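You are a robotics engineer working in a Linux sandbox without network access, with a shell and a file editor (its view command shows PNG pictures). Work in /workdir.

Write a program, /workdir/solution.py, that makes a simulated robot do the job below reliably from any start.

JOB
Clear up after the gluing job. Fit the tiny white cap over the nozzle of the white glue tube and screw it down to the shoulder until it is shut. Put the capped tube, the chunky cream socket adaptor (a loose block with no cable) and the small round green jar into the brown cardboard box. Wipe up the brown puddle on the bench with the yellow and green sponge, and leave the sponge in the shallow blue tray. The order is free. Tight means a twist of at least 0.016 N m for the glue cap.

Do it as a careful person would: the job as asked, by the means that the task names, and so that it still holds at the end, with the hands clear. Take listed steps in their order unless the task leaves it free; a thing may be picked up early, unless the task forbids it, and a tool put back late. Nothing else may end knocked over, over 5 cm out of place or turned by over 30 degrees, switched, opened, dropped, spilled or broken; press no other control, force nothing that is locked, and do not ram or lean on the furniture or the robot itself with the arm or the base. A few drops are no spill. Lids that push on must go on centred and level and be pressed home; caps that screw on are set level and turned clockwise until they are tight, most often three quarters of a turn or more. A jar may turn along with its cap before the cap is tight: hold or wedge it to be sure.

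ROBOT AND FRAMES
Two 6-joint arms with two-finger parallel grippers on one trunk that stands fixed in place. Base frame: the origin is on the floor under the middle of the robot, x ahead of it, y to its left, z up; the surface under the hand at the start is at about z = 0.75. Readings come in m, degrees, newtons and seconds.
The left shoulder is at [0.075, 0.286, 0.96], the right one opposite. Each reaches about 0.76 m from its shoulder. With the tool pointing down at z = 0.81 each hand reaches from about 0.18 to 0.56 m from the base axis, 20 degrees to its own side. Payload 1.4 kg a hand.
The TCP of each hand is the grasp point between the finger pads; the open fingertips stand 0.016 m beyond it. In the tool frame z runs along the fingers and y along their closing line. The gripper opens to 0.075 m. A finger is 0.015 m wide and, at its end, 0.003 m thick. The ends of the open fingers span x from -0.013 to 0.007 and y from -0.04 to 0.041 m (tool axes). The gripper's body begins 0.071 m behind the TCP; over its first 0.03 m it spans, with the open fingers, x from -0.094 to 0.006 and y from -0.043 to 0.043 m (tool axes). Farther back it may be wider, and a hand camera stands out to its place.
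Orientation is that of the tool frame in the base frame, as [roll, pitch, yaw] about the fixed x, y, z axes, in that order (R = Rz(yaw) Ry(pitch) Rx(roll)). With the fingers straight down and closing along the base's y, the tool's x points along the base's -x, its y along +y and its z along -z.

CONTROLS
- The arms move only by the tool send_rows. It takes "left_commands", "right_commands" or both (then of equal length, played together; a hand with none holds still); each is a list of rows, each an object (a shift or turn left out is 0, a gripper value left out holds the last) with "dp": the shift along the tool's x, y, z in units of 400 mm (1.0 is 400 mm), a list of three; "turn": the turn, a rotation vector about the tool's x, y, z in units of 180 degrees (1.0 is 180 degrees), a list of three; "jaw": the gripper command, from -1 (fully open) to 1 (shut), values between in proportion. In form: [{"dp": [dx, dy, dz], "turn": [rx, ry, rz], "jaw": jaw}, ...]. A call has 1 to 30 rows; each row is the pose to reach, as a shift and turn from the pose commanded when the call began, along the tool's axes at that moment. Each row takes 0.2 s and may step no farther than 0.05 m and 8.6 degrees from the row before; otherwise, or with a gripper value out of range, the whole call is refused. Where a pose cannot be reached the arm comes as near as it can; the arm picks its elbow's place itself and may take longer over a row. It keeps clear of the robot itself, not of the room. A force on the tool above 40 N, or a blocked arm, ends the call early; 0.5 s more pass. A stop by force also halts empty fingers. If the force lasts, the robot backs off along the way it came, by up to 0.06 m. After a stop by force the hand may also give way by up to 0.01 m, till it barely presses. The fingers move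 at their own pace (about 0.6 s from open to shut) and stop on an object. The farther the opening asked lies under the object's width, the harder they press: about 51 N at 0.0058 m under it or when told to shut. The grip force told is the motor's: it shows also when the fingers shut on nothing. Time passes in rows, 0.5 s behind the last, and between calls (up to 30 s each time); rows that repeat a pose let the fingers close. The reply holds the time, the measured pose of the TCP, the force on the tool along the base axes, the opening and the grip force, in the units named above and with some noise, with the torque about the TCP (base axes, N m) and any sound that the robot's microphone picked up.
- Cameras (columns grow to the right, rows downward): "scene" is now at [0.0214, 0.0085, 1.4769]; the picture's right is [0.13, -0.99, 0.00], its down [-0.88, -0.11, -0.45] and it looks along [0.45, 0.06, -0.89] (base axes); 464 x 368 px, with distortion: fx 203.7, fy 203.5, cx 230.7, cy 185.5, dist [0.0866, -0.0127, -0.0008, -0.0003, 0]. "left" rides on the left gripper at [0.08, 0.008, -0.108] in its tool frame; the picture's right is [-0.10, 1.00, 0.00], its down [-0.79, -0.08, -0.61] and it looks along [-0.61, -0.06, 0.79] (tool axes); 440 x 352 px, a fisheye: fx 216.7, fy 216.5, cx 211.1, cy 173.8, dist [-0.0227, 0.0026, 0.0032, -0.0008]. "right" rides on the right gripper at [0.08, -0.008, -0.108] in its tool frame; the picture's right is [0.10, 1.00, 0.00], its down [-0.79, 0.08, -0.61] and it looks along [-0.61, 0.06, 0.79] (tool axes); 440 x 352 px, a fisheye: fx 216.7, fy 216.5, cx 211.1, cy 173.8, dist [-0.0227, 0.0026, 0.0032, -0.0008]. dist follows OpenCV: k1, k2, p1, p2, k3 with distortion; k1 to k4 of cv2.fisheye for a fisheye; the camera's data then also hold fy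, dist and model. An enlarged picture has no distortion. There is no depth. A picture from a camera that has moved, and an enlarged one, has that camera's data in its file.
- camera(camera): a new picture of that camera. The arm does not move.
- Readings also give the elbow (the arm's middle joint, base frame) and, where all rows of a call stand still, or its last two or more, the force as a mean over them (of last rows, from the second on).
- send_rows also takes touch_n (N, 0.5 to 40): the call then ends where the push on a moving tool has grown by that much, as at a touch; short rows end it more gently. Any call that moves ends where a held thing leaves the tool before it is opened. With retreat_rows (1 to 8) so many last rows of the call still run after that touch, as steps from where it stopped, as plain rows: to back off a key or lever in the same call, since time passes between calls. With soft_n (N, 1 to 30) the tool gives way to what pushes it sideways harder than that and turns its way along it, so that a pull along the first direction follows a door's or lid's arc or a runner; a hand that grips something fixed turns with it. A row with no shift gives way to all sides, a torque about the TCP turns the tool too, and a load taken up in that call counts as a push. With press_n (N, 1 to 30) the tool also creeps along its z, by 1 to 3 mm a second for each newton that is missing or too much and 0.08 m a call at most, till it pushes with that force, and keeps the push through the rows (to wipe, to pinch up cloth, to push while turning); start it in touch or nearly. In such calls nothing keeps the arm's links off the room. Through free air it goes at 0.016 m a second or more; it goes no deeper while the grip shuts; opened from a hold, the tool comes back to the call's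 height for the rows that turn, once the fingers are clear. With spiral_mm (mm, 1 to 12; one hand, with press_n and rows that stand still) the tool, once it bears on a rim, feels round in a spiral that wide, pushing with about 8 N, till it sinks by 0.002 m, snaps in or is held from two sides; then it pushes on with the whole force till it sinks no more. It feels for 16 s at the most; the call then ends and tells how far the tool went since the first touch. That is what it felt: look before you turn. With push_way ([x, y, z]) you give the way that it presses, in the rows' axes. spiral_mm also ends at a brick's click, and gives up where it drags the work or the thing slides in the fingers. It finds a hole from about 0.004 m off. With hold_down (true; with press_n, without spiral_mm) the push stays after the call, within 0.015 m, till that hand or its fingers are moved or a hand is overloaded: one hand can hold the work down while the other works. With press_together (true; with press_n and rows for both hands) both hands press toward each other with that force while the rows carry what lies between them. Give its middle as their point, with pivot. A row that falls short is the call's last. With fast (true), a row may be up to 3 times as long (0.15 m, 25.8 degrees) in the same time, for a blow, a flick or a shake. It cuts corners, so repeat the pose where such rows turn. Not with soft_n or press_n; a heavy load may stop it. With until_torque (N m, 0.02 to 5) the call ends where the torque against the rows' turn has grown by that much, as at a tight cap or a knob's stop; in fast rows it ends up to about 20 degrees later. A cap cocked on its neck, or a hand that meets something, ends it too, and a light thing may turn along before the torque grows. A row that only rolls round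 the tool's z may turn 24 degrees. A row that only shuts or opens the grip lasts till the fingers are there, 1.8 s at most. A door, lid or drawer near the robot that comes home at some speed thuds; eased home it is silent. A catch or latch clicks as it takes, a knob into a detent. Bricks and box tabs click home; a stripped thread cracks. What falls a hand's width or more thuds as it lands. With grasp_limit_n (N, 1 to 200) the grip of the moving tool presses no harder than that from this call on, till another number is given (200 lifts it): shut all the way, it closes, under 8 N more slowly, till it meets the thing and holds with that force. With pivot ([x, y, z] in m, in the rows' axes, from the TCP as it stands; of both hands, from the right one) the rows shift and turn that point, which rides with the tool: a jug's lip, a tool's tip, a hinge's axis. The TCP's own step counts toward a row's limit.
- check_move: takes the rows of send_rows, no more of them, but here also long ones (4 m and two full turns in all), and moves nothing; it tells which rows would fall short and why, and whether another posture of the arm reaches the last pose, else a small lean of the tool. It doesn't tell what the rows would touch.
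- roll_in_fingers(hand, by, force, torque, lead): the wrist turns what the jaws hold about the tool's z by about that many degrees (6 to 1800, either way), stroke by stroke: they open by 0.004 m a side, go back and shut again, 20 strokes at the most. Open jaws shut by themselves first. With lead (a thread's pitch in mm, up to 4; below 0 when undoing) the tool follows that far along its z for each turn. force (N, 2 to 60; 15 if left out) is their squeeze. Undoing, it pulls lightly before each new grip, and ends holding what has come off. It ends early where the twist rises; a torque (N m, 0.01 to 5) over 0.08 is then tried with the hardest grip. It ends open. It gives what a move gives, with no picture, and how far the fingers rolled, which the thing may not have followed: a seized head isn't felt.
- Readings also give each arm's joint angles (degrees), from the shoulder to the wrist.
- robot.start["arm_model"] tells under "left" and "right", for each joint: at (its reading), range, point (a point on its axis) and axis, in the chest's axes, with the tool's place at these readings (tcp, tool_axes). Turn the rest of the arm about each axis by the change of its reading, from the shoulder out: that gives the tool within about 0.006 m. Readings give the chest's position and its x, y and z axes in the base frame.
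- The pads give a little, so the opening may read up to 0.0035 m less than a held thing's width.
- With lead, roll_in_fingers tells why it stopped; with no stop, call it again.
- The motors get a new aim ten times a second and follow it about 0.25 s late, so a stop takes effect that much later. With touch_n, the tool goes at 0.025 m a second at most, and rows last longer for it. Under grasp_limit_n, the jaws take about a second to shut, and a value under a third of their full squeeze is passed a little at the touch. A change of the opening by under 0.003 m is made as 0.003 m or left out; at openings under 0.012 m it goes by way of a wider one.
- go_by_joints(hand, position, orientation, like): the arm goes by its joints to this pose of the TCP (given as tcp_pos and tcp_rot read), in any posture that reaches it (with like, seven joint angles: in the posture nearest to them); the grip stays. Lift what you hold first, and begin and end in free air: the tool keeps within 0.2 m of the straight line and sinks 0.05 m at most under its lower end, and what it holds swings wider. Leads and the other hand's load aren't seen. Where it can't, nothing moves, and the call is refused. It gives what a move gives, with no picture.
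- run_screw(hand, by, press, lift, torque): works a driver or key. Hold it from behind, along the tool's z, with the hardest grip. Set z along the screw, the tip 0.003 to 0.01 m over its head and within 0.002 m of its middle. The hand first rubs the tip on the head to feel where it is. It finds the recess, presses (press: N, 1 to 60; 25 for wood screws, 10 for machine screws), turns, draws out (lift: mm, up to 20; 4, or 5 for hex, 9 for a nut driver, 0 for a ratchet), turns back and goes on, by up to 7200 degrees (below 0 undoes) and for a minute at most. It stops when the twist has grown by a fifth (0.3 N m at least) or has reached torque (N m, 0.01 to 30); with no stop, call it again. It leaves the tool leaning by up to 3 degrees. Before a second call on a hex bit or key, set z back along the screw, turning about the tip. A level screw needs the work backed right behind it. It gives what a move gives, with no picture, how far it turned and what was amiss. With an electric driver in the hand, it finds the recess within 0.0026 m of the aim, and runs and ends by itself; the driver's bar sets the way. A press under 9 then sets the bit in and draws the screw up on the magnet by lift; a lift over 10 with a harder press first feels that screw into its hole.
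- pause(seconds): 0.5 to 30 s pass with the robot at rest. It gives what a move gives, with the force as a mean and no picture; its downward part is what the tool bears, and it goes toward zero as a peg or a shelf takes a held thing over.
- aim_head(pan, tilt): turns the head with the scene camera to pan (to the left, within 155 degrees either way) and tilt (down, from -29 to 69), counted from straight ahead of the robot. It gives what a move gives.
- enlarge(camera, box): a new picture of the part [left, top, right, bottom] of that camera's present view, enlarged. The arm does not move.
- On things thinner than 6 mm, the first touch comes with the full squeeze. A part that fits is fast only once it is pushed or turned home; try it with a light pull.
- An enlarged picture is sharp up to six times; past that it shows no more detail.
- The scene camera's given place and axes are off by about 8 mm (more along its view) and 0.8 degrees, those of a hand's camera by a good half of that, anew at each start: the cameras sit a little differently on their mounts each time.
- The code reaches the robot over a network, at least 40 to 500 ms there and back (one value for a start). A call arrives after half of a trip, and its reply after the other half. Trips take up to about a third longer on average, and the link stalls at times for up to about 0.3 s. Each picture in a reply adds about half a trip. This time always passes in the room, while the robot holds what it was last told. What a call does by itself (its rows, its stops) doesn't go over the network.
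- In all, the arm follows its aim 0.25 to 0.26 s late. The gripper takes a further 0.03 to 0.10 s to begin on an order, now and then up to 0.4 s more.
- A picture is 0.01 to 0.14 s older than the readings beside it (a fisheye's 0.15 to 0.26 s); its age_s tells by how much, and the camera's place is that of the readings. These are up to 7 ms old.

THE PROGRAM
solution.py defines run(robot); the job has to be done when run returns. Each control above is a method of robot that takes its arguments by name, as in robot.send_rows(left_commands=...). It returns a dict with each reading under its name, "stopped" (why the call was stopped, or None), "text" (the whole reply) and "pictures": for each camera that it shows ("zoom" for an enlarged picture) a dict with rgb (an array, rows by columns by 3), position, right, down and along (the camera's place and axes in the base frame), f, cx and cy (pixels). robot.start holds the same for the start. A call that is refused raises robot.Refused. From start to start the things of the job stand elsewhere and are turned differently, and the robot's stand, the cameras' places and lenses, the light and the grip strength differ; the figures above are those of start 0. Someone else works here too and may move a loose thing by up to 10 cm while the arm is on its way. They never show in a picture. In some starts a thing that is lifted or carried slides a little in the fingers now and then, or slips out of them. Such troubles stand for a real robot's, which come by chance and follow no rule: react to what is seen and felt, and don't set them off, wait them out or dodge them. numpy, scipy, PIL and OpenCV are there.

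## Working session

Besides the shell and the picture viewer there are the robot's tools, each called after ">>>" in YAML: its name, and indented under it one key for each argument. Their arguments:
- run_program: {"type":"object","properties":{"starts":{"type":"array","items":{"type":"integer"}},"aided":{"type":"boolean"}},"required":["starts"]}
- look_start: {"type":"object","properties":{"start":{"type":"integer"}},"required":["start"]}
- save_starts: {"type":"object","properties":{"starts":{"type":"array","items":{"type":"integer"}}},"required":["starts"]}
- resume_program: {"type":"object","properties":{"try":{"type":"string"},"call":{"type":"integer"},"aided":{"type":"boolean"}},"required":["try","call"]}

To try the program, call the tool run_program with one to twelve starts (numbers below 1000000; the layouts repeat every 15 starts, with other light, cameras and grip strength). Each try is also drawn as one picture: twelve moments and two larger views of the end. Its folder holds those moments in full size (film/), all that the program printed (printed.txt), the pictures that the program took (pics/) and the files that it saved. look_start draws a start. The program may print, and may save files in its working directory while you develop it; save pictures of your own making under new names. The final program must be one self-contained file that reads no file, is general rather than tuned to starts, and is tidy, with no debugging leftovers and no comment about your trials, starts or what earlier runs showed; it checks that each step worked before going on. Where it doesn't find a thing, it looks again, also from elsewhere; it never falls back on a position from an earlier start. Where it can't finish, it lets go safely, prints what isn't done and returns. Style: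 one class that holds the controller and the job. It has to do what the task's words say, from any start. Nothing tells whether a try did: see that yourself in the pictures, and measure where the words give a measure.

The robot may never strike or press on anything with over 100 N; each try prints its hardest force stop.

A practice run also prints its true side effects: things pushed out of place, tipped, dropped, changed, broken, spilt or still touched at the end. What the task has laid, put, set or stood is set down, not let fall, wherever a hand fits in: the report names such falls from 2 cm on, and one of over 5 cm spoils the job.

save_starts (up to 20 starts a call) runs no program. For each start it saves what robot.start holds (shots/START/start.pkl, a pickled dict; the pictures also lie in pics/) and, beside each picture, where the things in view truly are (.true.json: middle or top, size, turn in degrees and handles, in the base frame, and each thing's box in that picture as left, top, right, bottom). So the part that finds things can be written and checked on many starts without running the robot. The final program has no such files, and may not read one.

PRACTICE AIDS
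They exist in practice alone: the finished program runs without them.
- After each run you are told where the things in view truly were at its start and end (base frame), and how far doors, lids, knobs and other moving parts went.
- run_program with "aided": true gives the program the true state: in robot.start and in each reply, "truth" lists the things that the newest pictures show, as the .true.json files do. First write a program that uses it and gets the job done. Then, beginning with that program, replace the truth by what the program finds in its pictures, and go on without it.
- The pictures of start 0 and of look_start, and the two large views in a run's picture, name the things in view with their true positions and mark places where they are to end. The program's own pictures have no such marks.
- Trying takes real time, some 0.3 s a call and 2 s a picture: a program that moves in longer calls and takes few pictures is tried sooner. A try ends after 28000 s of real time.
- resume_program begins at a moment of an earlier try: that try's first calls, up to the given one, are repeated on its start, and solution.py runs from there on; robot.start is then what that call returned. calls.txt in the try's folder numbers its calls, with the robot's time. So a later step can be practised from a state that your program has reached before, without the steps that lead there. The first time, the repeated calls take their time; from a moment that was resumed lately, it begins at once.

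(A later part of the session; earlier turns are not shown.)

>>> run_program:
  starts: [86,73,79,52,84,75]
  aided: true

```text
start 86: the program ran to its end; ended at 355 s after 261 calls; force stops 0; side effects: sponge was laid on the spill, not wiped over it; picture: runs/067_start86/film.png
truly, at the start (base frame, m): screen glue tube middle [0.45, -0.059, 0.796], turned 89.0 degrees; box for repaired phones middle [0.386, 0.237, 0.78], turned -121.0 degrees; cream socket adaptor middle [0.45, -0.064, 0.769], turned 90.0 degrees; flux jar middle [0.47, 0.07, 0.762], turned 90.0 degrees; sponge middle [0.289, -0.311, 0.766]; parts tray top [0.429, -0.399, 0.751], turned 58.0 degrees; green flux lid middle [0.47, 0.07, 0.771], turned 90.0 degrees; hot air station plug middle [0.56, 0.2, 0.783], turned 90.0 degrees; hot air station flex middle [0.563, -0.032, 0.757]; grey phone battery middle [0.595, 0.05, 0.753], turned 172.0 degrees; parts tray middle [0.429, -0.399, 0.759], turned 60.0 degrees; charging hub plug middle [0.56, 0.297, 0.783], turned 90.0 degrees; yellow screwdriver middle [0.563, -0.178, 0.756], turned 87.0 degrees; hot air heat knob middle [0.519, -0.402, 0.808], turned to -0.0 degrees (shut -120.0, open 120.0)
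truly, at the end (base frame, m): screen glue tube middle [0.352, 0.205, 0.761], turned 147.0 degrees; box for repaired phones middle [0.386, 0.237, 0.78], turned -121.0 degrees; cream socket adaptor middle [0.452, -0.064, 0.769], turned 90.0 degrees; flux jar middle [0.47, 0.07, 0.762], turned 90.0 degrees; sponge middle [0.289, -0.311, 0.766]; parts tray top [0.429, -0.399, 0.751], turned 58.0 degrees; parts tray middle [0.429, -0.399, 0.759], turned 60.0 degrees; hot air heat knob middle [0.519, -0.402, 0.808], turned to -0.0 degrees (shut -120.0, open 120.0); soldering station plug middle [0.56, 0.491, 0.783], turned 90.0 degrees; black phone charger middle [0.56, 0.394, 0.792], turned 90.0 degrees; hot air station middle [0.595, -0.416, 0.817], turned -90.0 degrees; glue cap middle [0.404, 0.173, 0.769], turned 90.0 degrees; charging hub plug middle [0.56, 0.297, 0.783], turned 90.0 degrees
truly, parts that move: hot air heat knob turns from -120 (shut) to 120 (open) degrees: -0 at the start, -0 to -0 on the way, -0 at the end; hot air switch turns from 12 (shut) to -12 (open) degrees: 12 at the start, 12 to 12 on the way, 12 at the end; soldering station switch turns from 12 (shut) to -12 (open) degrees: 12 at the start, 12 to 12 on the way, 12 at the end; iron heat knob turns from -120 (shut) to 120 (open) degrees: 0 at the start, 0 to 0 on the way, 0 at the end

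start 73: the program ran to its end; ended at 351 s after 226 calls; force stops 0; side effects: sponge was laid on the spill, not wiped over it; picture: runs/067_start73/film.png
truly, at the start (base frame, m): screen glue tube middle [0.45, -0.058, 0.796], turned 89.0 degrees; box for repaired phones middle [0.372, 0.37, 0.78], turned -16.0 degrees; cream socket adaptor middle [0.45, -0.064, 0.769], turned 90.0 degrees; flux jar middle [0.47, 0.07, 0.762], turned 90.0 degrees; sponge middle [0.386, -0.241, 0.766]; parts tray top [0.419, -0.391, 0.751], turned -45.0 degrees; green flux lid middle [0.47, 0.07, 0.771], turned 90.0 degrees; parts tray middle [0.419, -0.391, 0.759], turned -43.0 degrees; yellow screwdriver middle [0.563, -0.178, 0.756], turned 87.0 degrees; hot air heat knob middle [0.519, -0.402, 0.808], turned to -0.0 degrees (shut -120.0, open 120.0); hot air station plug middle [0.56, 0.2, 0.783], turned 90.0 degrees; hot air station flex middle [0.563, -0.032, 0.757]; red screwdriver middle [0.586, -0.188, 0.756], turned 98.0 degrees; grey phone battery middle [0.595, 0.05, 0.753], turned 172.0 degrees; hot air switch middle [0.524, -0.445, 0.807], turned to 12.0 degrees (shut 12.0, open -12.0); charging hub plug middle [0.56, 0.297, 0.783], turned 90.0 degrees
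truly, at the end (base frame, m): screen glue tube middle [0.411, 0.349, 0.761], turned -107.0 degrees; box for repaired phones middle [0.372, 0.37, 0.78], turned -16.0 degrees; cream socket adaptor middle [0.448, -0.064, 0.769], turned 89.0 degrees; flux jar middle [0.47, 0.07, 0.762], turned 90.0 degrees; sponge middle [0.386, -0.241, 0.766]; parts tray top [0.419, -0.391, 0.751], turned -45.0 degrees; glue cap middle [0.428, 0.407, 0.769], turned -84.0 degrees; parts tray middle [0.419, -0.391, 0.759], turned -43.0 degrees; hot air heat knob middle [0.519, -0.402, 0.808], turned to -0.0 degrees (shut -120.0, open 120.0); soldering station plug middle [0.56, 0.491, 0.783], turned 90.0 degrees; black phone charger middle [0.56, 0.394, 0.792], turned 90.0 degrees; hot air station middle [0.595, -0.416, 0.817], turned -90.0 degrees; charging hub plug middle [0.56, 0.297, 0.783], turned 90.0 degrees
truly, parts that move: hot air heat knob turns from -120 (shut) to 120 (open) degrees: -0 at the start, -0 to -0 on the way, -0 at the end; hot air switch turns from 12 (shut) to -12 (open) degrees: 12 at the start, 12 to 12 on the way, 12 at the end; soldering station switch turns from 12 (shut) to -12 (open) degrees: 12 at the start, 12 to 12 on the way, 12 at the end; iron heat knob turns from -120 (shut) to 120 (open) degrees: 0 at the start, 0 to 0 on the way, 0 at the end

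start 79: the program ran to its end; ended at 350 s after 233 calls; force stops 0; side effects: sponge was laid on the spill, not wiped over it; picture: runs/067_start79/film.png
truly, at the start (base frame, m): screen glue tube middle [0.5, -0.108, 0.796], turned 89.0 degrees; box for repaired phones middle [0.427, 0.25, 0.78], turned -78.0 degrees; cream socket adaptor middle [0.5, -0.114, 0.769], turned 90.0 degrees; flux jar middle [0.52, 0.02, 0.762], turned 90.0 degrees; sponge middle [0.41, -0.3, 0.766]; parts tray top [0.409, -0.42, 0.751], turned 15.0 degrees; parts tray middle [0.409, -0.42, 0.759], turned 17.0 degrees; green flux lid middle [0.52, 0.02, 0.771], turned 90.0 degrees; hot air heat knob middle [0.569, -0.452, 0.808], turned to -0.0 degrees (shut -120.0, open 120.0); yellow screwdriver middle [0.613, -0.228, 0.756], turned 87.0 degrees; red screwdriver middle [0.636, -0.238, 0.756], turned 98.0 degrees; hot air station plug middle [0.61, 0.15, 0.783], turned 90.0 degrees; hot air station flex middle [0.613, -0.082, 0.757]; hot air station middle [0.645, -0.466, 0.817], turned -90.0 degrees
truly, at the end (base frame, m): screen glue tube middle [0.402, 0.29, 0.761], turned -169.0 degrees; box for repaired phones middle [0.427, 0.25, 0.78], turned -78.0 degrees; cream socket adaptor middle [0.505, -0.114, 0.769], turned 91.0 degrees; flux jar middle [0.52, 0.02, 0.762], turned 90.0 degrees; sponge middle [0.41, -0.3, 0.766]; parts tray top [0.409, -0.42, 0.751], turned 15.0 degrees; parts tray middle [0.409, -0.42, 0.759], turned 17.0 degrees; glue cap middle [0.462, 0.303, 0.769], turned 94.0 degrees; hot air heat knob middle [0.569, -0.452, 0.808], turned to -0.0 degrees (shut -120.0, open 120.0); soldering station plug middle [0.61, 0.441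, 0.783], turned 90.0 degrees
truly, parts that move: hot air heat knob turns from -120 (shut) to 120 (open) degrees: -0 at the start, -0 to -0 on the way, -0 at the end; hot air switch turns from 12 (shut) to -12 (open) degrees: 12 at the start, 12 to 12 on the way, 12 at the end; soldering station switch turns from 12 (shut) to -12 (open) degrees: 12 at the start, 12 to 12 on the way, 12 at the end

start 52: the program ran to its end; ended at 410 s after 234 calls; force stops 0; side effects: sponge was laid on the spill, not wiped over it; picture: runs/067_start52/film.png
truly, at the start (base frame, m): screen glue tube middle [0.5, -0.058, 0.796], turned 89.0 degrees; box for repaired phones middle [0.402, 0.26, 0.78], turned 54.0 degrees; cream socket adaptor middle [0.5, -0.064, 0.769], turned 90.0 degrees; flux jar middle [0.52, 0.07, 0.762], turned 90.0 degrees; sponge middle [0.381, -0.374, 0.766]; parts tray top [0.512, -0.261, 0.751], turned 88.0 degrees; parts tray middle [0.512, -0.261, 0.759], turned 90.0 degrees; green flux lid middle [0.52, 0.07, 0.771], turned 90.0 degrees; hot air heat knob middle [0.569, -0.402, 0.808], turned to -0.0 degrees (shut -120.0, open 120.0); yellow screwdriver middle [0.613, -0.178, 0.756], turned 87.0 degrees; red screwdriver middle [0.636, -0.188, 0.756], turned 98.0 degrees; hot air station middle [0.645, -0.416, 0.817], turned -90.0 degrees; hot air station plug middle [0.61, 0.2, 0.783], turned 90.0 degrees; hot air station flex middle [0.613, -0.032, 0.757]; hot air handpiece middle [0.684, -0.338, 0.795], turned -180.0 degrees
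truly, at the end (base frame, m): screen glue tube middle [0.421, 0.307, 0.761], turned 143.0 degrees; box for repaired phones middle [0.406, 0.266, 0.78], turned 54.0 degrees; cream socket adaptor middle [0.5, -0.064, 0.769], turned 90.0 degrees; flux jar middle [0.52, 0.07, 0.762], turned 90.0 degrees; sponge middle [0.381, -0.374, 0.766]; parts tray top [0.512, -0.261, 0.751], turned 88.0 degrees; glue cap middle [0.47, 0.27, 0.769], turned 55.0 degrees; hot air heat knob middle [0.569, -0.402, 0.808], turned to -0.0 degrees (shut -120.0, open 120.0); soldering station plug middle [0.61, 0.491, 0.783], turned 90.0 degrees; black phone charger middle [0.61, 0.394, 0.792], turned 90.0 degrees
truly, parts that move: hot air heat knob turns from -120 (shut) to 120 (open) degrees: -0 at the start, -0 to -0 on the way, -0 at the end; hot air switch turns from 12 (shut) to -12 (open) degrees: 12 at the start, 12 to 12 on the way, 12 at the end

start 84: the program ran to its end; ended at 748 s after 458 calls; force stops 0; side effects: sponge was laid on the spill, not wiped over it; picture: runs/067_start84/film.png
truly, at the start (base frame, m): screen glue tube middle [0.55, -0.059, 0.796], turned 89.0 degrees; box for repaired phones middle [0.496, 0.306, 0.78], turned -8.0 degrees; cream socket adaptor middle [0.55, -0.064, 0.769], turned 90.0 degrees; flux jar middle [0.57, 0.07, 0.762], turned 90.0 degrees; sponge middle [0.455, -0.369, 0.766]; parts tray top [0.57, -0.29, 0.751], turned 88.0 degrees; parts tray middle [0.57, -0.29, 0.759], turned 90.0 degrees; green flux lid middle [0.57, 0.07, 0.771], turned 90.0 degrees; hot air heat knob middle [0.619, -0.402, 0.808], turned to -0.0 degrees (shut -120.0, open 120.0); yellow screwdriver middle [0.663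, -0.178, 0.756], turned 87.0 degrees; red screwdriver middle [0.686, -0.188, 0.756], turned 98.0 degrees
truly, at the end (base frame, m): screen glue tube middle [0.453, 0.327, 0.761], turned 81.0 degrees; box for repaired phones middle [0.496, 0.306, 0.78], turned -8.0 degrees; cream socket adaptor middle [0.556, -0.062, 0.769], turned 93.0 degrees; flux jar middle [0.57, 0.07, 0.762], turned 90.0 degrees; sponge middle [0.455, -0.369, 0.766]; parts tray top [0.57, -0.29, 0.751], turned 88.0 degrees; glue cap middle [0.444, 0.267, 0.769], turned -10.0 degrees
truly, parts that move: hot air heat knob turns from -120 (shut) to 120 (open) degrees: -0 at the start, -0 to -0 on the way, -0 at the end; hot air switch turns from 12 (shut) to -12 (open) degrees: 12 at the start, 12 to 12 on the way, 12 at the end
Setback: the fingers do not find the cap's collar
Setback: the cap is neither on the bench nor on the nozzle

start 75: the program ran to its end; ended at 356 s after 278 calls; force stops 0; side effects: sponge was laid on the spill, not wiped over it; picture: runs/067_start75/film.png
truly, at the start (base frame, m): screen glue tube middle [0.5, -0.059, 0.796], turned 89.0 degrees; box for repaired phones middle [0.429, 0.378, 0.78], turned 37.0 degrees; cream socket adaptor middle [0.5, -0.064, 0.769], turned 90.0 degrees; flux jar middle [0.52, 0.07, 0.762], turned 90.0 degrees; sponge middle [0.402, -0.338, 0.766]; parts tray top [0.52, -0.29, 0.751], turned 88.0 degrees; parts tray middle [0.52, -0.29, 0.759], turned 90.0 degrees; green flux lid middle [0.52, 0.07, 0.771], turned 90.0 degrees; hot air heat knob middle [0.569, -0.402, 0.808], turned to -0.0 degrees (shut -120.0, open 120.0); yellow screwdriver middle [0.613, -0.178, 0.756], turned 87.0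 degrees; red screwdriver middle [0.636, -0.188, 0.756], turned 98.0 degrees; hot air station middle [0.645, -0.416, 0.817], turned -90.0 degrees; hot air station plug middle [0.61, 0.2, 0.783], turned 90.0 degrees
truly, at the end (base frame, m): screen glue tube middle [0.456, 0.418, 0.761], turned 125.0 degrees; box for repaired phones middle [0.429, 0.378, 0.78], turned 37.0 degrees; cream socket adaptor middle [0.506, -0.063, 0.769], turned 92.0 degrees; flux jar middle [0.52, 0.07, 0.762], turned 90.0 degrees; sponge middle [0.402, -0.338, 0.766]; parts tray top [0.52, -0.29, 0.751], turned 88.0 degrees; glue cap middle [0.492, 0.369, 0.769], turned 37.0 degrees; hot air heat knob middle [0.569, -0.402, 0.808], turned to -0.0 degrees (shut -120.0, open 120.0); parts tray middle [0.52, -0.29, 0.759], turned 90.0 degrees; soldering station plug middle [0.61, 0.491, 0.783], turned 90.0 degrees; black phone charger middle [0.61, 0.394, 0.792], turned 90.0 degrees
truly, parts that move: hot air heat knob turns from -120 (shut) to 120 (open) degrees: -0 at the start, -0 to -0 on the way, -0 at the end; hot air switch turns from 12 (shut) to -12 (open) degrees: 12 at the start, 12 to 12 on the way, 12 at the end; iron heat knob turns from -120 (shut) to 120 (open) degrees: 0 at the start, 0 to 0 on the way, 0 at the end
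```

```bash
cd /workdir; ls runs | tail -20; grep -h "TRIAL\|STAGE [567]\|CAUGHT\|STROKE\|SETBACK" runs/067_start*/log.txt | cut -c1-220 | head -120
```

```text
059_start90
059_start91
059_start92
059_start93
060_start86
061_start86
062_start86
063_start86
064_start86
065_start52
065_start73
065_start79
065_start86
066_start86
067_start52
067_start73
067_start75
067_start79
067_start84
067_start86
TRIAL 1
  STAGE 5 h 0.7 lat [1.2 0.9 0. ] tilt [-0.  -0.3 -0. ] cap [ 1.3 -0.  28.5] nozzle [-27.5  -0.1   2.3] [-0.99  0.   -0.14] link [-5.   5.4 -5.9] cap 355,-193,899 y38 t6 tube 351,-187,836 y120 t6 lag [0.2  0.63 0.32 0.32
  STAGE 6 h 1.0 lat [1.1 0.8 0. ] tilt [ 0.  -0.2 -0. ] cap [ 1.3 -0.  28.5] nozzle [-27.4  -0.1   2.3] [-0.99  0.   -0.14] link [-4.9  5.2 -5.9] cap 355,-194,899 y38 t6 tube 350,-187,836 y120 t6 lag [0.2  0.63 0.32 0.4 
  STROKE False 90 w 6.2 30.0 0.07 link [-4.9  5.2 -5.9] nozzle [-27.4  -0.1   2.3] cap 355,-193,899 y-51 t7 tube 351,-187,836 y120 t6
  CAUGHT True x-0.1 h-2.3 q0.79 cap 355,-194,899 y-51 t7 tube 350,-187,836 y120 t6
  STROKE False 70 w 9.9 23.1 0.07 link [-5.2  6.1 -5.7] nozzle [-27.4   0.    2.4] cap 355,-194,899 y-121 t6 tube 351,-187,836 y120 t7
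  STROKE False 70 w 9.9 24.8 0.07 link [-5.3  6.5 -5.6] nozzle [-27.5  -0.    2.4] cap 355,-192,898 y170 t5 tube 351,-187,836 y121 t5
  STROKE False 70 w 9.9 25.5 0.07 link [-6.5  6.8 -6. ] nozzle [-27.8  -0.    2. ] cap 354,-191,897 y99 t5 tube 350,-187,836 y120 t4
  STROKE True 64 w 9.9 25.7 0.035 link [-6.4  6.8 -5.9] nozzle [-28.   -0.1   1.9] cap 353,-193,897 y36 t5 tube 349,-188,836 y120 t5
  STROKE True 21 w 9.7 30.7 0.035 link [-7.1  7.  -6. ] nozzle [-27.9  -0.1   2. ] cap 352,-193,895 y38 t6 tube 348,-187,834 y120 t6
  STROKE True 24 w 9.9 24.2 0.035 link [-5.9  7.1 -5.3] nozzle [-27.6   0.1   2.3] cap 352,-192,893 y37 t5 tube 348,-186,832 y120 t6
TRIAL 1
  STAGE 5 h 2.2 lat [0.1 0.  0. ] tilt [0.  0.1 0. ] cap [ 2.9 -0.2 29.5] nozzle [-29.3   0.    2.7] [-0.99 -0.   -0.14] link [-2.6  1.1 -3.1] cap 378,-101,902 y130 t7 tube 375,-92,834 y129 t7 lag [0.2  0.75 0.32 0.25 0.
  STAGE 6 h -2.6 lat [0.4 0.3 0. ] tilt [-0.  -0.3 -0. ] cap [ 2.9 -0.2 29.5] nozzle [-29.2  -0.8   2.7] [-0.99 -0.01 -0.14] link [-3.   1.2 -3.2] cap 378,-101,897 y132 t8 tube 375,-92,834 y128 t7 lag [0.2  0.75 0.32 0.4
  STROKE False 90 w 6.3 33.6 0.07 link [-3.   1.2 -3.2] nozzle [-29.2  -0.8   2.7] cap 379,-104,899 y43 t10 tube 375,-93,836 y128 t9
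  CAUGHT True x-0.8 h-3.1 q0.91 cap 379,-104,899 y43 t10 tube 375,-93,837 y128 t9
  STROKE False 70 w 10.2 17.2 0.07 link [-3.   0.5 -3.4] nozzle [-28.8  -0.6   3.1] cap 380,-105,899 y-23 t11 tube 375,-94,838 y128 t10
  STROKE False 70 w 9.9 24.2 0.07 link [-3.   0.4 -3.4] nozzle [-28.3  -0.2   3.6] cap 380,-106,900 y-89 t11 tube 375,-94,838 y128 t10
  STROKE False 69 w 9.6 27.2 0.07 link [-2.  -0.1 -2.9] nozzle [-28.2  -0.3   3.7] cap 380,-106,900 y-157 t11 tube 375,-95,839 y128 t11
  STROKE False 70 w 9.9 27.9 0.035 link [-2.2 -0.1 -3. ] nozzle [-28.2  -0.3   3.7] cap 380,-107,900 y133 t12 tube 375,-95,839 y128 t11
  STROKE True 6 w 9.9 28.9 0.035 link [-2.4 -0.5 -3.2] nozzle [-28.1  -0.3   3.8] cap 380,-107,897 y134 t12 tube 374,-95,837 y128 t12
  STROKE True 6 w 9.9 27.3 0.035 link [-2.  -0.4 -2.8] nozzle [-28.   -0.4   3.9] cap 379,-106,896 y132 t11 tube 373,-95,836 y127 t11
  STROKE True 5 w 9.9 26.4 0.035 link [-2.1 -0.2 -2.8] nozzle [-28.1  -0.6   3.9] cap 377,-106,895 y131 t11 tube 372,-95,835 y127 t11
TRIAL 1
  STAGE 5 h 1.6 lat [-0.2  0.4  0. ] tilt [-0.3  0.4  0. ] cap [ 1.9  0.1 28.7] nozzle [-27.5  -0.6   2.6] [-0.99 -0.01 -0.13] link [-0.3  3.4 -8.1] cap 358,-196,900 y31 t8 tube 356,-188,833 y121 t7 lag [0.2  0.78 0.32 0
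  STAGE 6 h 1.1 lat [0.  0.6 0.1] tilt [-0.4  0.3  0. ] cap [ 1.9  0.1 28.7] nozzle [-27.5  -0.6   2.5] [-0.99 -0.02 -0.13] link [-0.1  3.2 -8.2] cap 358,-196,900 y31 t8 tube 356,-188,833 y121 t7 lag [0.2  0.78 0.32 0.31
  STROKE False 90 w 7.3 13.8 0.07 link [-0.1  3.2 -8.2] nozzle [-27.5  -0.6   2.5] cap 355,-197,898 y-56 t7 tube 357,-188,833 y121 t7
  CAUGHT False x-3.1 h-0.5 q0.84 cap 355,-198,898 y-56 t7 tube 357,-188,833 y121 t7
  STROKE False -100 w 7.0 13.7 0.07 link [-0.1  3.2 -8.2] nozzle [-27.5  -0.5   2.6] cap 359,-197,903 y44 t9 tube 357,-188,834 y121 t7
TRIAL 2
  STAGE 5 h 0.2 lat [ 0.7 -0.4 -0.1] tilt [-1.   0.8  0.1] cap [ 1.9  0.1 28.7] nozzle [-27.5  -0.5   2.5] [-0.99 -0.01 -0.13] link [-0.1  2.  -9.8] cap 359,-197,900 y35 t8 tube 357,-188,835 y121 t7 lag [0.2  0.75 0.32 0
  STAGE 6 h -1.9 lat [ 0.5 -0.2 -0. ] tilt [-0.1  0.2  0. ] cap [ 1.9  0.1 28.7] nozzle [-27.3  -0.5   2.7] [-0.99 -0.01 -0.13] link [ -0.    1.4 -10.1] cap 359,-197,897 y36 t8 tube 356,-188,834 y121 t8 lag [0.2  0.75 0.
  STROKE False 90 w 7.0 13.1 0.07 link [ -0.    1.4 -10.1] nozzle [-27.3  -0.5   2.7] cap 358,-197,897 y-51 t8 tube 355,-188,835 y121 t8
  CAUGHT True x0.1 h-2.8 q0.80 cap 358,-197,897 y-51 t8 tube 355,-188,835 y121 t8
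  STROKE False 70 w 9.7 22.8 0.07 link [ -0.8   2.1 -10. ] nozzle [-27.2  -0.5   2.8] cap 357,-196,898 y-121 t6 tube 355,-189,836 y121 t7
  STROKE False 70 w 10.0 24.4 0.07 link [-1.2  3.1 -9.7] nozzle [-27.4  -0.6   2.7] cap 356,-196,899 y169 t4 tube 355,-190,836 y120 t5
  STROKE False 70 w 10.0 22.7 0.07 link [ -2.1   3.3 -10. ] nozzle [-27.8  -0.5   2.3] cap 356,-195,899 y99 t3 tube 355,-190,837 y120 t4
  STROKE True 66 w 10.0 27.6 0.035 link [-2.   3.4 -9.9] nozzle [-27.9  -0.5   2.2] cap 354,-195,899 y34 t4 tube 354,-191,837 y120 t4
  STROKE True 4 w 10.0 22.5 0.035 link [-2.   4.  -9.6] nozzle [-28.   -0.5   2.1] cap 354,-195,898 y37 t4 tube 353,-191,837 y120 t4
  STROKE True 6 w 10.0 21.6 0.035 link [-1.2  4.  -9.1] nozzle [-28.   -0.4   2.1] cap 354,-196,898 y38 t4 tube 353,-191,837 y120 t4
TRIAL 1
  STAGE 5 h 2.7 lat [0.  0.4 0. ] tilt [-1.1  0.4  0.1] cap [-0.2 -0.  25.7] nozzle [-30.6  -0.2   3.7] [-0.99  0.   -0.14] link [-4.   1.9 -6.1] cap 350,-120,903 y89 t8 tube 346,-113,835 y124 t6 lag [0.2  0.76 0.32 0.12
  STAGE 6 h 1.7 lat [-0.3  1.8  0.2] tilt [-1.5  0.4  0.1] cap [-0.2 -0.  25.7] nozzle [-30.4  -0.    3.8] [-0.99  0.   -0.14] link [-3.8  0.6 -6.7] cap 350,-118,901 y89 t8 tube 346,-113,835 y124 t6 lag [0.2  0.76 0.32 0
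  STROKE False 90 w 9.0 29.5 0.07 link [-3.8  0.6 -6.7] nozzle [-30.4  -0.    3.8] cap 351,-119,901 y-1 t6 tube 347,-113,836 y124 t6
  CAUGHT True x-0.2 h-0.2 q0.91 cap 351,-119,901 y-1 t6 tube 347,-113,836 y124 t6
  STROKE False 70 w 9.7 24.3 0.07 link [-4.7  2.  -6.5] nozzle [-30.7   0.4   3.6] cap 351,-118,898 y-83 t5 tube 347,-112,835 y124 t6
  STROKE False 70 w 10.1 17.7 0.07 link [-4.5  2.5 -6.2] nozzle [-30.7   0.4   3.6] cap 351,-117,897 y-152 t5 tube 347,-112,835 y125 t5
  STROKE False 70 w 10.1 24.2 0.07 link [-4.7  2.9 -6.1] nozzle [-30.9   0.5   3.5] cap 351,-117,897 y139 t5 tube 347,-112,835 y125 t5
  STROKE False 70 w 10.1 17.1 0.035 link [-4.9  2.8 -6.1] nozzle [-30.8   0.5   3.5] cap 351,-117,897 y69 t5 tube 347,-113,835 y125 t5
  STROKE False 70 w 10.1 23.5 0.035 link [-5.2  2.8 -6.2] nozzle [-30.8   0.5   3.5] cap 351,-117,897 y0 t5 tube 347,-113,835 y125 t5
  STROKE True 15 w 10.1 17.0 0.035 link [-5.   2.8 -6. ] nozzle [-30.8   0.5   3.5] cap 351,-117,896 y-13 t5 tube 347,-113,835 y124 t5
  STROKE True 4 w 9.7 23.7 0.035 link [-5.1  3.1 -5.9] nozzle [-30.8   0.5   3.5] cap 350,-117,896 y-12 t5 tube 346,-113,834 y124 t5
  STROKE True 4 w 10.1 24.9 0.035 link [-5.5  3.7 -5.8] nozzle [-30.9   0.5   3.5] cap 349,-117,895 y-11 t4 tube 346,-113,834 y124 t4
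TRIAL 1
  STAGE 5 h -0.2 lat [ 0.1 -0.3 -0. ] tilt [-0.9 -0.1  0.1] cap [ 0.1 -0.3 25.6] nozzle [-27.5   0.8   2.7] [-1.    0.02 -0.09] link [-3.   0.4 -4.9] cap 382,-136,900 y6 t6 tube 378,-130,836 y126 t6 lag [0.2  0.89 0.32 0
  STAGE 6 h 2.5 lat [-0.4 -0.4  0. ] tilt [-1.   0.1  0.1] cap [ 0.1 -0.3 25.6] nozzle [-27.5   0.9   2.8] [-1.    0.02 -0.09] link [-2.9  0.7 -4.7] cap 382,-136,902 y5 t6 tube 378,-130,836 y126 t6 lag [0.2  0.89 0.32 0.
  STROKE False 90 w 7.2 14.1 0.07 link [-2.9  0.7 -4.7] nozzle [-27.5   0.9   2.8] cap 383,-140,903 y-85 t5 tube 378,-130,836 y126 t6
  CAUGHT True x-1.6 h0.6 q0.82 cap 383,-140,903 y-85 t5 tube 378,-130,836 y126 t6
SETBACK #186 ['attempt', 'close_tube', 'screw_cap', 'screw_cap', 'take_collar'] the fingers do not find the cap's collar
SETBACK #222 ['attempt', 'close_tube'] the cap is neither on the bench nor on the nozzle
TRIAL 2
  STAGE 5 h -0.4 lat [-0.1 -0.1 -0. ] tilt [-0.2 -0.4 -0. ] cap [ 0.7 -0.  30.3] nozzle [-27.    0.1   2.3] [-0.99 -0.   -0.14] link [-0.2  2.5 -6.1] cap 379,-97,902 y26 t7 tube 376,-89,837 y128 t6 lag [0.2  0.95 0.32 0.
  STAGE 6 h -2.4 lat [0.8 0.6 0. ] tilt [-0.6 -0.7 -0.1] cap [ 0.7 -0.  30.3] nozzle [-27.4   0.    2.1] [-0.99 -0.01 -0.14] link [-0.2  2.  -6.3] cap 380,-96,900 y26 t6 tube 376,-90,837 y128 t6 lag [0.2  0.95 0.32 0.35 
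  STROKE False 90 w 6.5 17.3 0.07 link [-0.2  2.  -6.3] nozzle [-27.4   0.    2.1] cap 381,-97,900 y-63 t8 tube 377,-90,838 y129 t7
  CAUGHT True x0.5 h-2.9 q0.89 cap 381,-97,900 y-63 t8 tube 377,-90,838 y129 t7
  STROKE False 70 w 9.9 31.2 0.07 link [-1.2  2.7 -6.5] nozzle [-26.9   0.2   2.6] cap 381,-97,901 y-132 t7 tube 377,-90,839 y129 t7
  STROKE False 70 w 9.9 26.3 0.07 link [-2.2  3.1 -6.8] nozzle [-27.    0.2   2.5] cap 381,-97,902 y159 t7 tube 377,-90,840 y129 t6
  STROKE False 70 w 9.9 26.1 0.07 link [-2.1  3.2 -6.6] nozzle [-27.1   0.2   2.5] cap 380,-96,902 y90 t5 tube 377,-90,840 y129 t5
  STROKE True 67 w 9.9 26.2 0.035 link [-2.3  4.  -6.3] nozzle [-27.2   0.1   2.4] cap 379,-96,902 y25 t4 tube 376,-91,841 y128 t4
  STROKE True 4 w 9.9 28.0 0.035 link [-2.7  3.9 -6.6] nozzle [-27.4   0.1   2.2] cap 377,-96,901 y29 t3 tube 375,-92,840 y128 t4
  STROKE True 6 w 9.9 26.8 0.035 link [-2.1  4.1 -6.2] nozzle [-27.6   0.2   2. ] cap 376,-97,901 y27 t4 tube 374,-92,839 y127 t4
TRIAL 1
  STAGE 5 h 2.3 lat [-0.5 -0.3  0. ] tilt [ 0.3 -0.4 -0.1] cap [ 0.6 -0.1 29.2] nozzle [-27.5  -0.5   1.4] [-0.99 -0.   -0.13] link [-0.6  4.6  0.7] cap 387,-103,909 y113 t6 tube 383,-97,842 y128 t6 lag [0.2  0.63 0.32 0
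  STAGE 6 h -0.1 lat [0.1 0.1 0. ] tilt [ 0.  -0.6 -0. ] cap [ 0.6 -0.1 29.2] nozzle [-27.5  -0.5   1.4] [-0.99  0.   -0.13] link [-1.1  4.9  0.7] cap 387,-103,908 y113 t6 tube 384,-97,843 y128 t5 lag [0.2  0.63 0.32 0.2
  STROKE False 90 w 6.6 32.1 0.07 link [-1.1  4.9  0.7] nozzle [-27.5  -0.5   1.4] cap 383,-105,908 y23 t6 tube 384,-98,843 y128 t5
  CAUGHT False x-4.5 h1.5 q0.97 cap 383,-105,908 y23 t6 tube 384,-98,843 y128 t5
  STROKE False -100 w 6.4 32.0 0.07 link [-1.1  4.9  0.7] nozzle [-27.4  -0.4   1.4] cap 388,-103,907 y123 t5 tube 384,-97,843 y128 t6
TRIAL 2
  STAGE 5 h 0.7 lat [-0.4 -0.   0. ] tilt [-0.5 -0.5 -0. ] cap [ 0.8  0.3 29.2] nozzle [-27.5  -0.2   1.4] [-0.99  0.01 -0.13] link [ 0.6  3.4 -0. ] cap 387,-104,908 y113 t5 tube 384,-98,842 y128 t6 lag [0.2  0.7  0.32 0
  STAGE 6 h -1.5 lat [0.3 0.2 0. ] tilt [-0.4 -0.5 -0. ] cap [ 0.8  0.3 29.2] nozzle [-27.5  -0.2   1.4] [-0.99  0.01 -0.13] link [ 0.2  3.3 -0.2] cap 388,-103,905 y113 t5 tube 384,-98,842 y128 t5 lag [0.2  0.7  0.32 0.1
  STROKE False 90 w 6.4 31.6 0.07 link [ 0.2  3.3 -0.2] nozzle [-27.5  -0.2   1.4] cap 387,-105,906 y24 t7 tube 383,-99,843 y128 t6
  CAUGHT True x-0.0 h-2.5 q0.81 cap 387,-105,906 y24 t6 tube 383,-99,843 y128 t6
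  STROKE False 70 w 10.0 24.0 0.07 link [-0.8  5.1 -0. ] nozzle [-27.5   0.2   1.4] cap 386,-105,905 y-46 t6 tube 382,-100,843 y127 t5
  STROKE False 70 w 10.0 26.3 0.07 link [-1.2  5.1 -0.2] nozzle [-27.8   0.2   1.2] cap 385,-106,905 y-116 t5 tube 381,-100,843 y127 t5
  STROKE False 70 w 10.0 25.1 0.07 link [-1.4  4.8 -0.4] nozzle [-27.7   0.3   1.3] cap 384,-105,904 y174 t5 tube 382,-100,842 y127 t4
  STROKE True 63 w 10.0 25.6 0.035 link [-1.3  4.9 -0.2] nozzle [-27.9   0.2   1.1] cap 382,-106,903 y111 t4 tube 380,-101,842 y126 t5
  STROKE True 5 w 10.0 17.9 0.035 link [-1.7  5.4 -0.2] nozzle [-27.8   0.2   1.2] cap 382,-105,903 y112 t4 tube 379,-101,842 y126 t4
  STROKE True 4 w 10.0 23.6 0.035 link [-1.2  5.8  0.2] nozzle [-27.9   0.3   1.2] cap 381,-104,903 y114 t3 tube 379,-101,841 y126 t3
```

```bash
cd /workdir/dev; cat p7_cap.py
```

```text
    # ---- capping

    def in_tool(self, hand, base, axis):
        pos, rot = self.pose(hand)
        return (base - pos) @ rot, axis @ rot

    def from_tool(self, hand, base, axis):
        pos, rot = self.pose(hand)
        return pos + rot @ base, rot @ axis

    def fit_held(self, view, shape, base, axis, across, depth, tilt, gaps, least):
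        """Fits a round body whose place is known so well across the line of sight and along it."""
        spread = (frame(base - view.pos, view.rot[:, 0]) * (*np.broadcast_to(across, 2), depth)).T
        base, axis, match = fit_round(view, shape, base, axis, spread, tilt, gaps)
        if match < least:
            raise RuntimeError('the tube or its cap is not seen where it should be')
        return base, axis

    def present_tube(self):
        """Holds the tube nozzle up where the right hand can work on it, and returns a picture of it in the fingers."""
        load = self.load['left']
        spots = STATION + 0.02 * np.array([(i, j, 0) for i in range(-2, 4) for j in range(-3, 3)])
        outward = (spots - self.arm['left'].points[0]) * (1, 1, 0)
        rots = np.array([turn(np.cross(UP, out), 12) @ frame(out, -UP) for out in outward])
        tail = spots[:, None] + turned((footprint('tube') - load.pos) @ load.rot, rots)
        cost = self.strain('left', spots, rots, 0.04, ('tube',), 0)
        cost += lack(self.clearance(tail, ('tube',)), 0.03, 0.01) ** 3
        room = sample(self.room, plan_pixels(spots)[None])[0]
        if 'cap' in self.things:
            cost += lack(np.linalg.norm((spots - self.things['cap'].pos)[:, :2], axis=1), 0.11, 0.02) ** 2
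        best = (cost + 10 * np.linalg.norm(spots - STATION, axis=1) - 40 * np.minimum(room, 0.06)).argmin()
        self.travel('left', spots[best], rots[best])
        self.nozzle = (TUBE_RIM - load.pos) @ load.rot, TUBE_AXIS @ load.rot
        base, axis = self.from_tool('left', *self.nozzle)
        view = self.hand_view('left', base + axis * 0.01, 45)
        shape = NOZZLE_BELOW if 'cap' in self.things else TUBE_BELOW
        base, axis = self.fit_held(view, shape, base, axis, (0.001, 0.004), 0.0005, (2, 0.5), (0.0006, 0.0003), 0.3)
        self.nozzle, self.link = self.in_tool('left', base, axis), None
        out = unit(rots[best][:, 2] * (1, 1, 0))
        self.things['upright'] = thing_at(np.r_[base[:2], base[2] + 0.03 - SIZE['upright'][2]] - out * 0.06,
                                          np.degrees(np.arctan2(out[1], out[0])))
        return view

    def sight_rim(self, bare):
        """A picture of the left camera, and the tube's rim and axis in it. Bare tells that the nozzle is in view."""
        base, axis = self.from_tool('left', *self.nozzle)
        view = self.hand_view('left', base + axis * 0.018, 37)
        base, axis = self.fit_held(view, NOZZLE_BELOW if bare else TUBE_BELOW, base, axis, (0.0005, 0.0015), 0.0001,
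                                   (1 if bare else 0.3, 0), (0.0005, 0.0003), 0.35)
        self.nozzle = self.in_tool('left', base, axis)
        return view, base, axis

    def sight_tube(self, bare):
        """Finds the tube's rim with both hands' cameras, and with it how their ideas of the working frame differ.

        Returns the two pictures, and the rim and the axis for the right hand.
        """
        below, base, axis = self.sight_rim(bare)
        if self.link is None:
            above = self.hand_view('right', base + axis * 0.02, 55)
            rim = self.fit_held(above, SHOULDER, base, axis, 0.009, 0.009, 0, (0.002, 0.0007), 0.5)[0]
            self.link = rim - base, np.zeros(3)
        else:
            above = self.hand_view('right', base + self.link[0] + axis * 0.018, 37)
        rim, upward = self.fit_held(above, NOZZLE_ABOVE if bare else SHOULDER, base + self.link[0],
                                    unit(axis + self.link[1]), 0.002, 0.0001, 4 if bare else 0, (0.0008, 0.0003), 0.4)
        if np.linalg.norm(upward - axis) > 0.09:  # the tube has tipped in the fingers, which shows best from above
            self.nozzle, axis = self.in_tool('left', base, upward), upward
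        self.link = rim - base, upward - axis
        return above, below, rim, upward

    def sight_nozzle(self, stage):
        """Where the neck's top and axis are for the right hand, and the cap's axis."""
        above, below, rim, axis = self.sight_tube(stage < 3)
        mouth, cap_axis = self.from_tool('right', *self.cap)
        if stage < 3:
            mouth, cap_axis = self.fit_held(above, CAP_HELD, mouth, cap_axis, 0.0008, 0.0002, (0.4, 1.5),
                                            (0.0005, 0.0003), 0.3)
            self.cap = self.in_tool('right', mouth, cap_axis)
        if 0 < stage < 4:  # the left camera tells the right one's error in depth
            guess, upward = mouth - self.link[0], unit(cap_axis - self.link[1])
            seen = self.fit_held(below, CAP_MOUTH, guess, upward, 0.002, 0.0001, 1, (0.001, 0.0003), 0.4)[0]
            depth, sight = unit(rim - above.pos), unit(seen - below.pos)
            across = np.cross(depth, sight)
            error = depth * (np.cross(guess - seen, sight) @ across) / (across @ across)
            rim, self.link = rim + error, (self.link[0] + error, self.link[1])
        return rim + axis * NECK_TOP, axis, cap_axis

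    def lower_cap(self):
        """Brings the cap over the nozzle and lowers it in steps, looking before each, until it is down on the neck."""
        self.hover(self.cap[0][2] + 0.042)
        self.link = None
        for stage, height in enumerate((0.021, 0.017, 0.009, 0.003, 0.001, -0.0025, -0.003, -0.004)):
            neck, axis, cap_axis = self.sight_nozzle(stage)
            if stage > 5 and (neck - self.from_tool('right', *self.cap)[0]) @ axis > 0.001:
                break
            if height < 0.002:  # from here on the cap may be on the tube
                self.to_turn = 360
            rot, lean = self.pose('right')[1], np.cross(cap_axis, axis)
            rot = rotation(lean) @ rot if np.linalg.norm(lean) > 0.02 else rot
            self.glide('right', (neck + axis * height - rot @ self.cap[0], rot), step=0.01)
            self.trim('right', neck + axis * height, self.cap[0], 0.0004, 0.0015 if height > 0 else 0.004)
            for hand in HANDS:
                self.check_load(hand)

    def cap_has_caught(self):
        """Whether the cap is still down on the middle of the neck after a turn, which takes a loose one aside."""
        view, base, axis = self.sight_rim(False)
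        neck, axes = base + axis * NECK_TOP, frame(axis, view.rot[:, 0])
        mouth = fit_round(view, CAP_COLLAR, neck - axis * 0.001, axis, axes.T * [[0.002], [0.00001], [0.002]], 2)[0]
        aside, _, above = (mouth - neck) @ axes
        return abs(aside) < 0.0022 and above < 0.0015

    def seat_cap(self):
        """Sets the cap on the neck and gives it a first turn, anew until its thread has caught."""
        load = self.load['right']
        self.cap = (-UP * CAP_SUNK - load.pos) @ load.rot, UP @ load.rot
        for _ in range(3):
            self.lower_cap()
            self.roll(90, 2 * TIGHT_TWIST)
            if self.cap_has_caught():
                self.load['right'] = None
                del self.things['cap']
                return
            self.roll(self.to_turn - 370, 2 * TIGHT_TWIST)
        raise RuntimeError("the cap's thread does not catch")

    def hover(self, height, opening=None):
        """Brings the right hand over the held tube's rim, along its axis."""
        base, axis = self.from_tool('left', *self.nozzle)
        self.travel('right', base + axis * height, frame(-axis, heading(-140)), opening)
        self.look('right', base - UP * 0.08)

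    def roll(self, degrees, twist):
        """Turns the right tool clockwise about the cap's axis. Tells whether this twist stopped it."""
        (pos, rot), parts = self.pose('right'), np.linspace(0, 1, int(abs(degrees) / 7.5) + 2)[1:]
        rots = rot @ turn(UP, degrees * parts)
        way = pos + (rot - rots) @ self.cap[0] + np.outer(parts, rot[:, 2]) * PITCH * degrees / 360
        stopped = self.glide('right', *zip(way, rots), until_torque=twist)
        self.to_turn -= np.degrees(rotvec(rot.T @ self.pose('right')[1])[2])
        self.check_load('left')
        return stopped

    def sees_cap_on(self, view):
        """Whether a picture of the left camera shows the cap on the nozzle."""
        base, axis = self.from_tool('left', *self.nozzle)
        spread = frame(axis, view.rot[:, 0]).T * [[0.0007], [0.00001], [0.0015]]
        return fit_round(view, CAP_WHOLE, base + axis * CAP_SEAT, axis, spread, 1, (0.0006, 0.0003))[2] > 0.4

    def face_cap(self):
        """Brings the open right fingers to either side of the cap's collar."""
        self.grip('right', CAP_OPENING)
        self.cap = COLLAR_HOLD + UP * PITCH * np.clip(self.to_turn / 360, 0, 1), -UP
        for _ in range(4):
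            rim, axis = np.add(self.from_tool('left', *self.nozzle), self.link)
            rot = frame(-axis, heading(-160))  # turned any less, the back of the hand meets the other hand
            self.glide('right', (rim - rot @ self.cap[0], rot), step=0.01)
            rim = self.sight_tube(False)[2]
            if np.linalg.norm(self.from_tool('right', *self.cap)[0] - rim) < 0.007:
                break
        self.trim('right', rim, self.cap[0], 0.001, 0.001)

    def take_collar(self):
        """Grips the cap's collar. Too small or too great a width tells that the right camera is out in depth."""
        for _ in range(4):
            self.grip('right', 0, 20)
            width = self.width('right')
            deeper = 0.003 if width < 0.0094 else -0.004 if width > 0.0135 else 0
            self.link = self.link[0] + self.camera_pose('right')[1][:, 2] * deeper, self.link[1]
            if 0.008 < width < 0.0135:
                return
            self.face_cap()
        raise RuntimeError("the fingers do not find the cap's collar")

    def screw_cap(self):
        """Turns the cap, stroke by stroke, until it is down and the twist has stopped it three times there."""
        stops = 0
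        for _ in range(16):
            self.face_cap()
            self.take_collar()
            stopped = self.roll(70, TIGHT_TWIST * (1 if self.to_turn < 120 else 2))
            stops = stops + (1 if self.to_turn < 60 else 0.4) if stopped else max(stops - 1, 0)
            if stops >= 3:
                return self.grip('right', CAP_OPENING)
        raise RuntimeError('the cap does not get tight')

    def stand_cap_up(self):
        self.tried_places.append(self.things['fallen cap'].pos)
        if not self.within_reach('right', 'fallen cap', True):
            return
        self.pick('right', self.best_holds('right', 'fallen cap', True)[0])
        load, tilt = self.load['right'], turn((0, 1, 0), -LEAN_TO_TAKE - LEAN_TO_STAND)
        foot = np.array([-0.003, 0.0, 0.006])  # a little short of it, so that it is set right down
        load.name, load.pos, load.rot = 'cap', tilt @ (load.pos - foot), tilt @ load.rot
        del self.things['fallen cap']
        self.put_on_bench('right', self.bench_places('cap', load.home))

    def close_tube(self):
        if self.to_turn is None:
            self.seek('cap')
        if 'fallen cap' in self.things:
            return self.stand_cap_up()
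        for hand, name in zip(HANDS, ('tube', 'cap')):
            if name in self.things and not self.within_reach(hand, name, True):
                return
        self.pick('left', self.best_holds('left', 'tube', True)[0])
        view = self.present_tube()
        if 'cap' in self.things:
            self.pick('right', self.best_holds('right', 'cap', True)[0])
            self.seat_cap()
        elif not self.sees_cap_on(view):
            self.to_turn = None
            raise RuntimeError('the cap is neither on the bench nor on the nozzle')
        else:
            self.to_turn = 360 if self.to_turn is None else self.to_turn
            self.hover(0.06, CAP_OPENING)
            self.sight_tube(False)
        self.screw_cap()
        self.tight = True
        self.lift('right')
        self.park('right')
        del self.things['upright']
        self.pack('tube')
```

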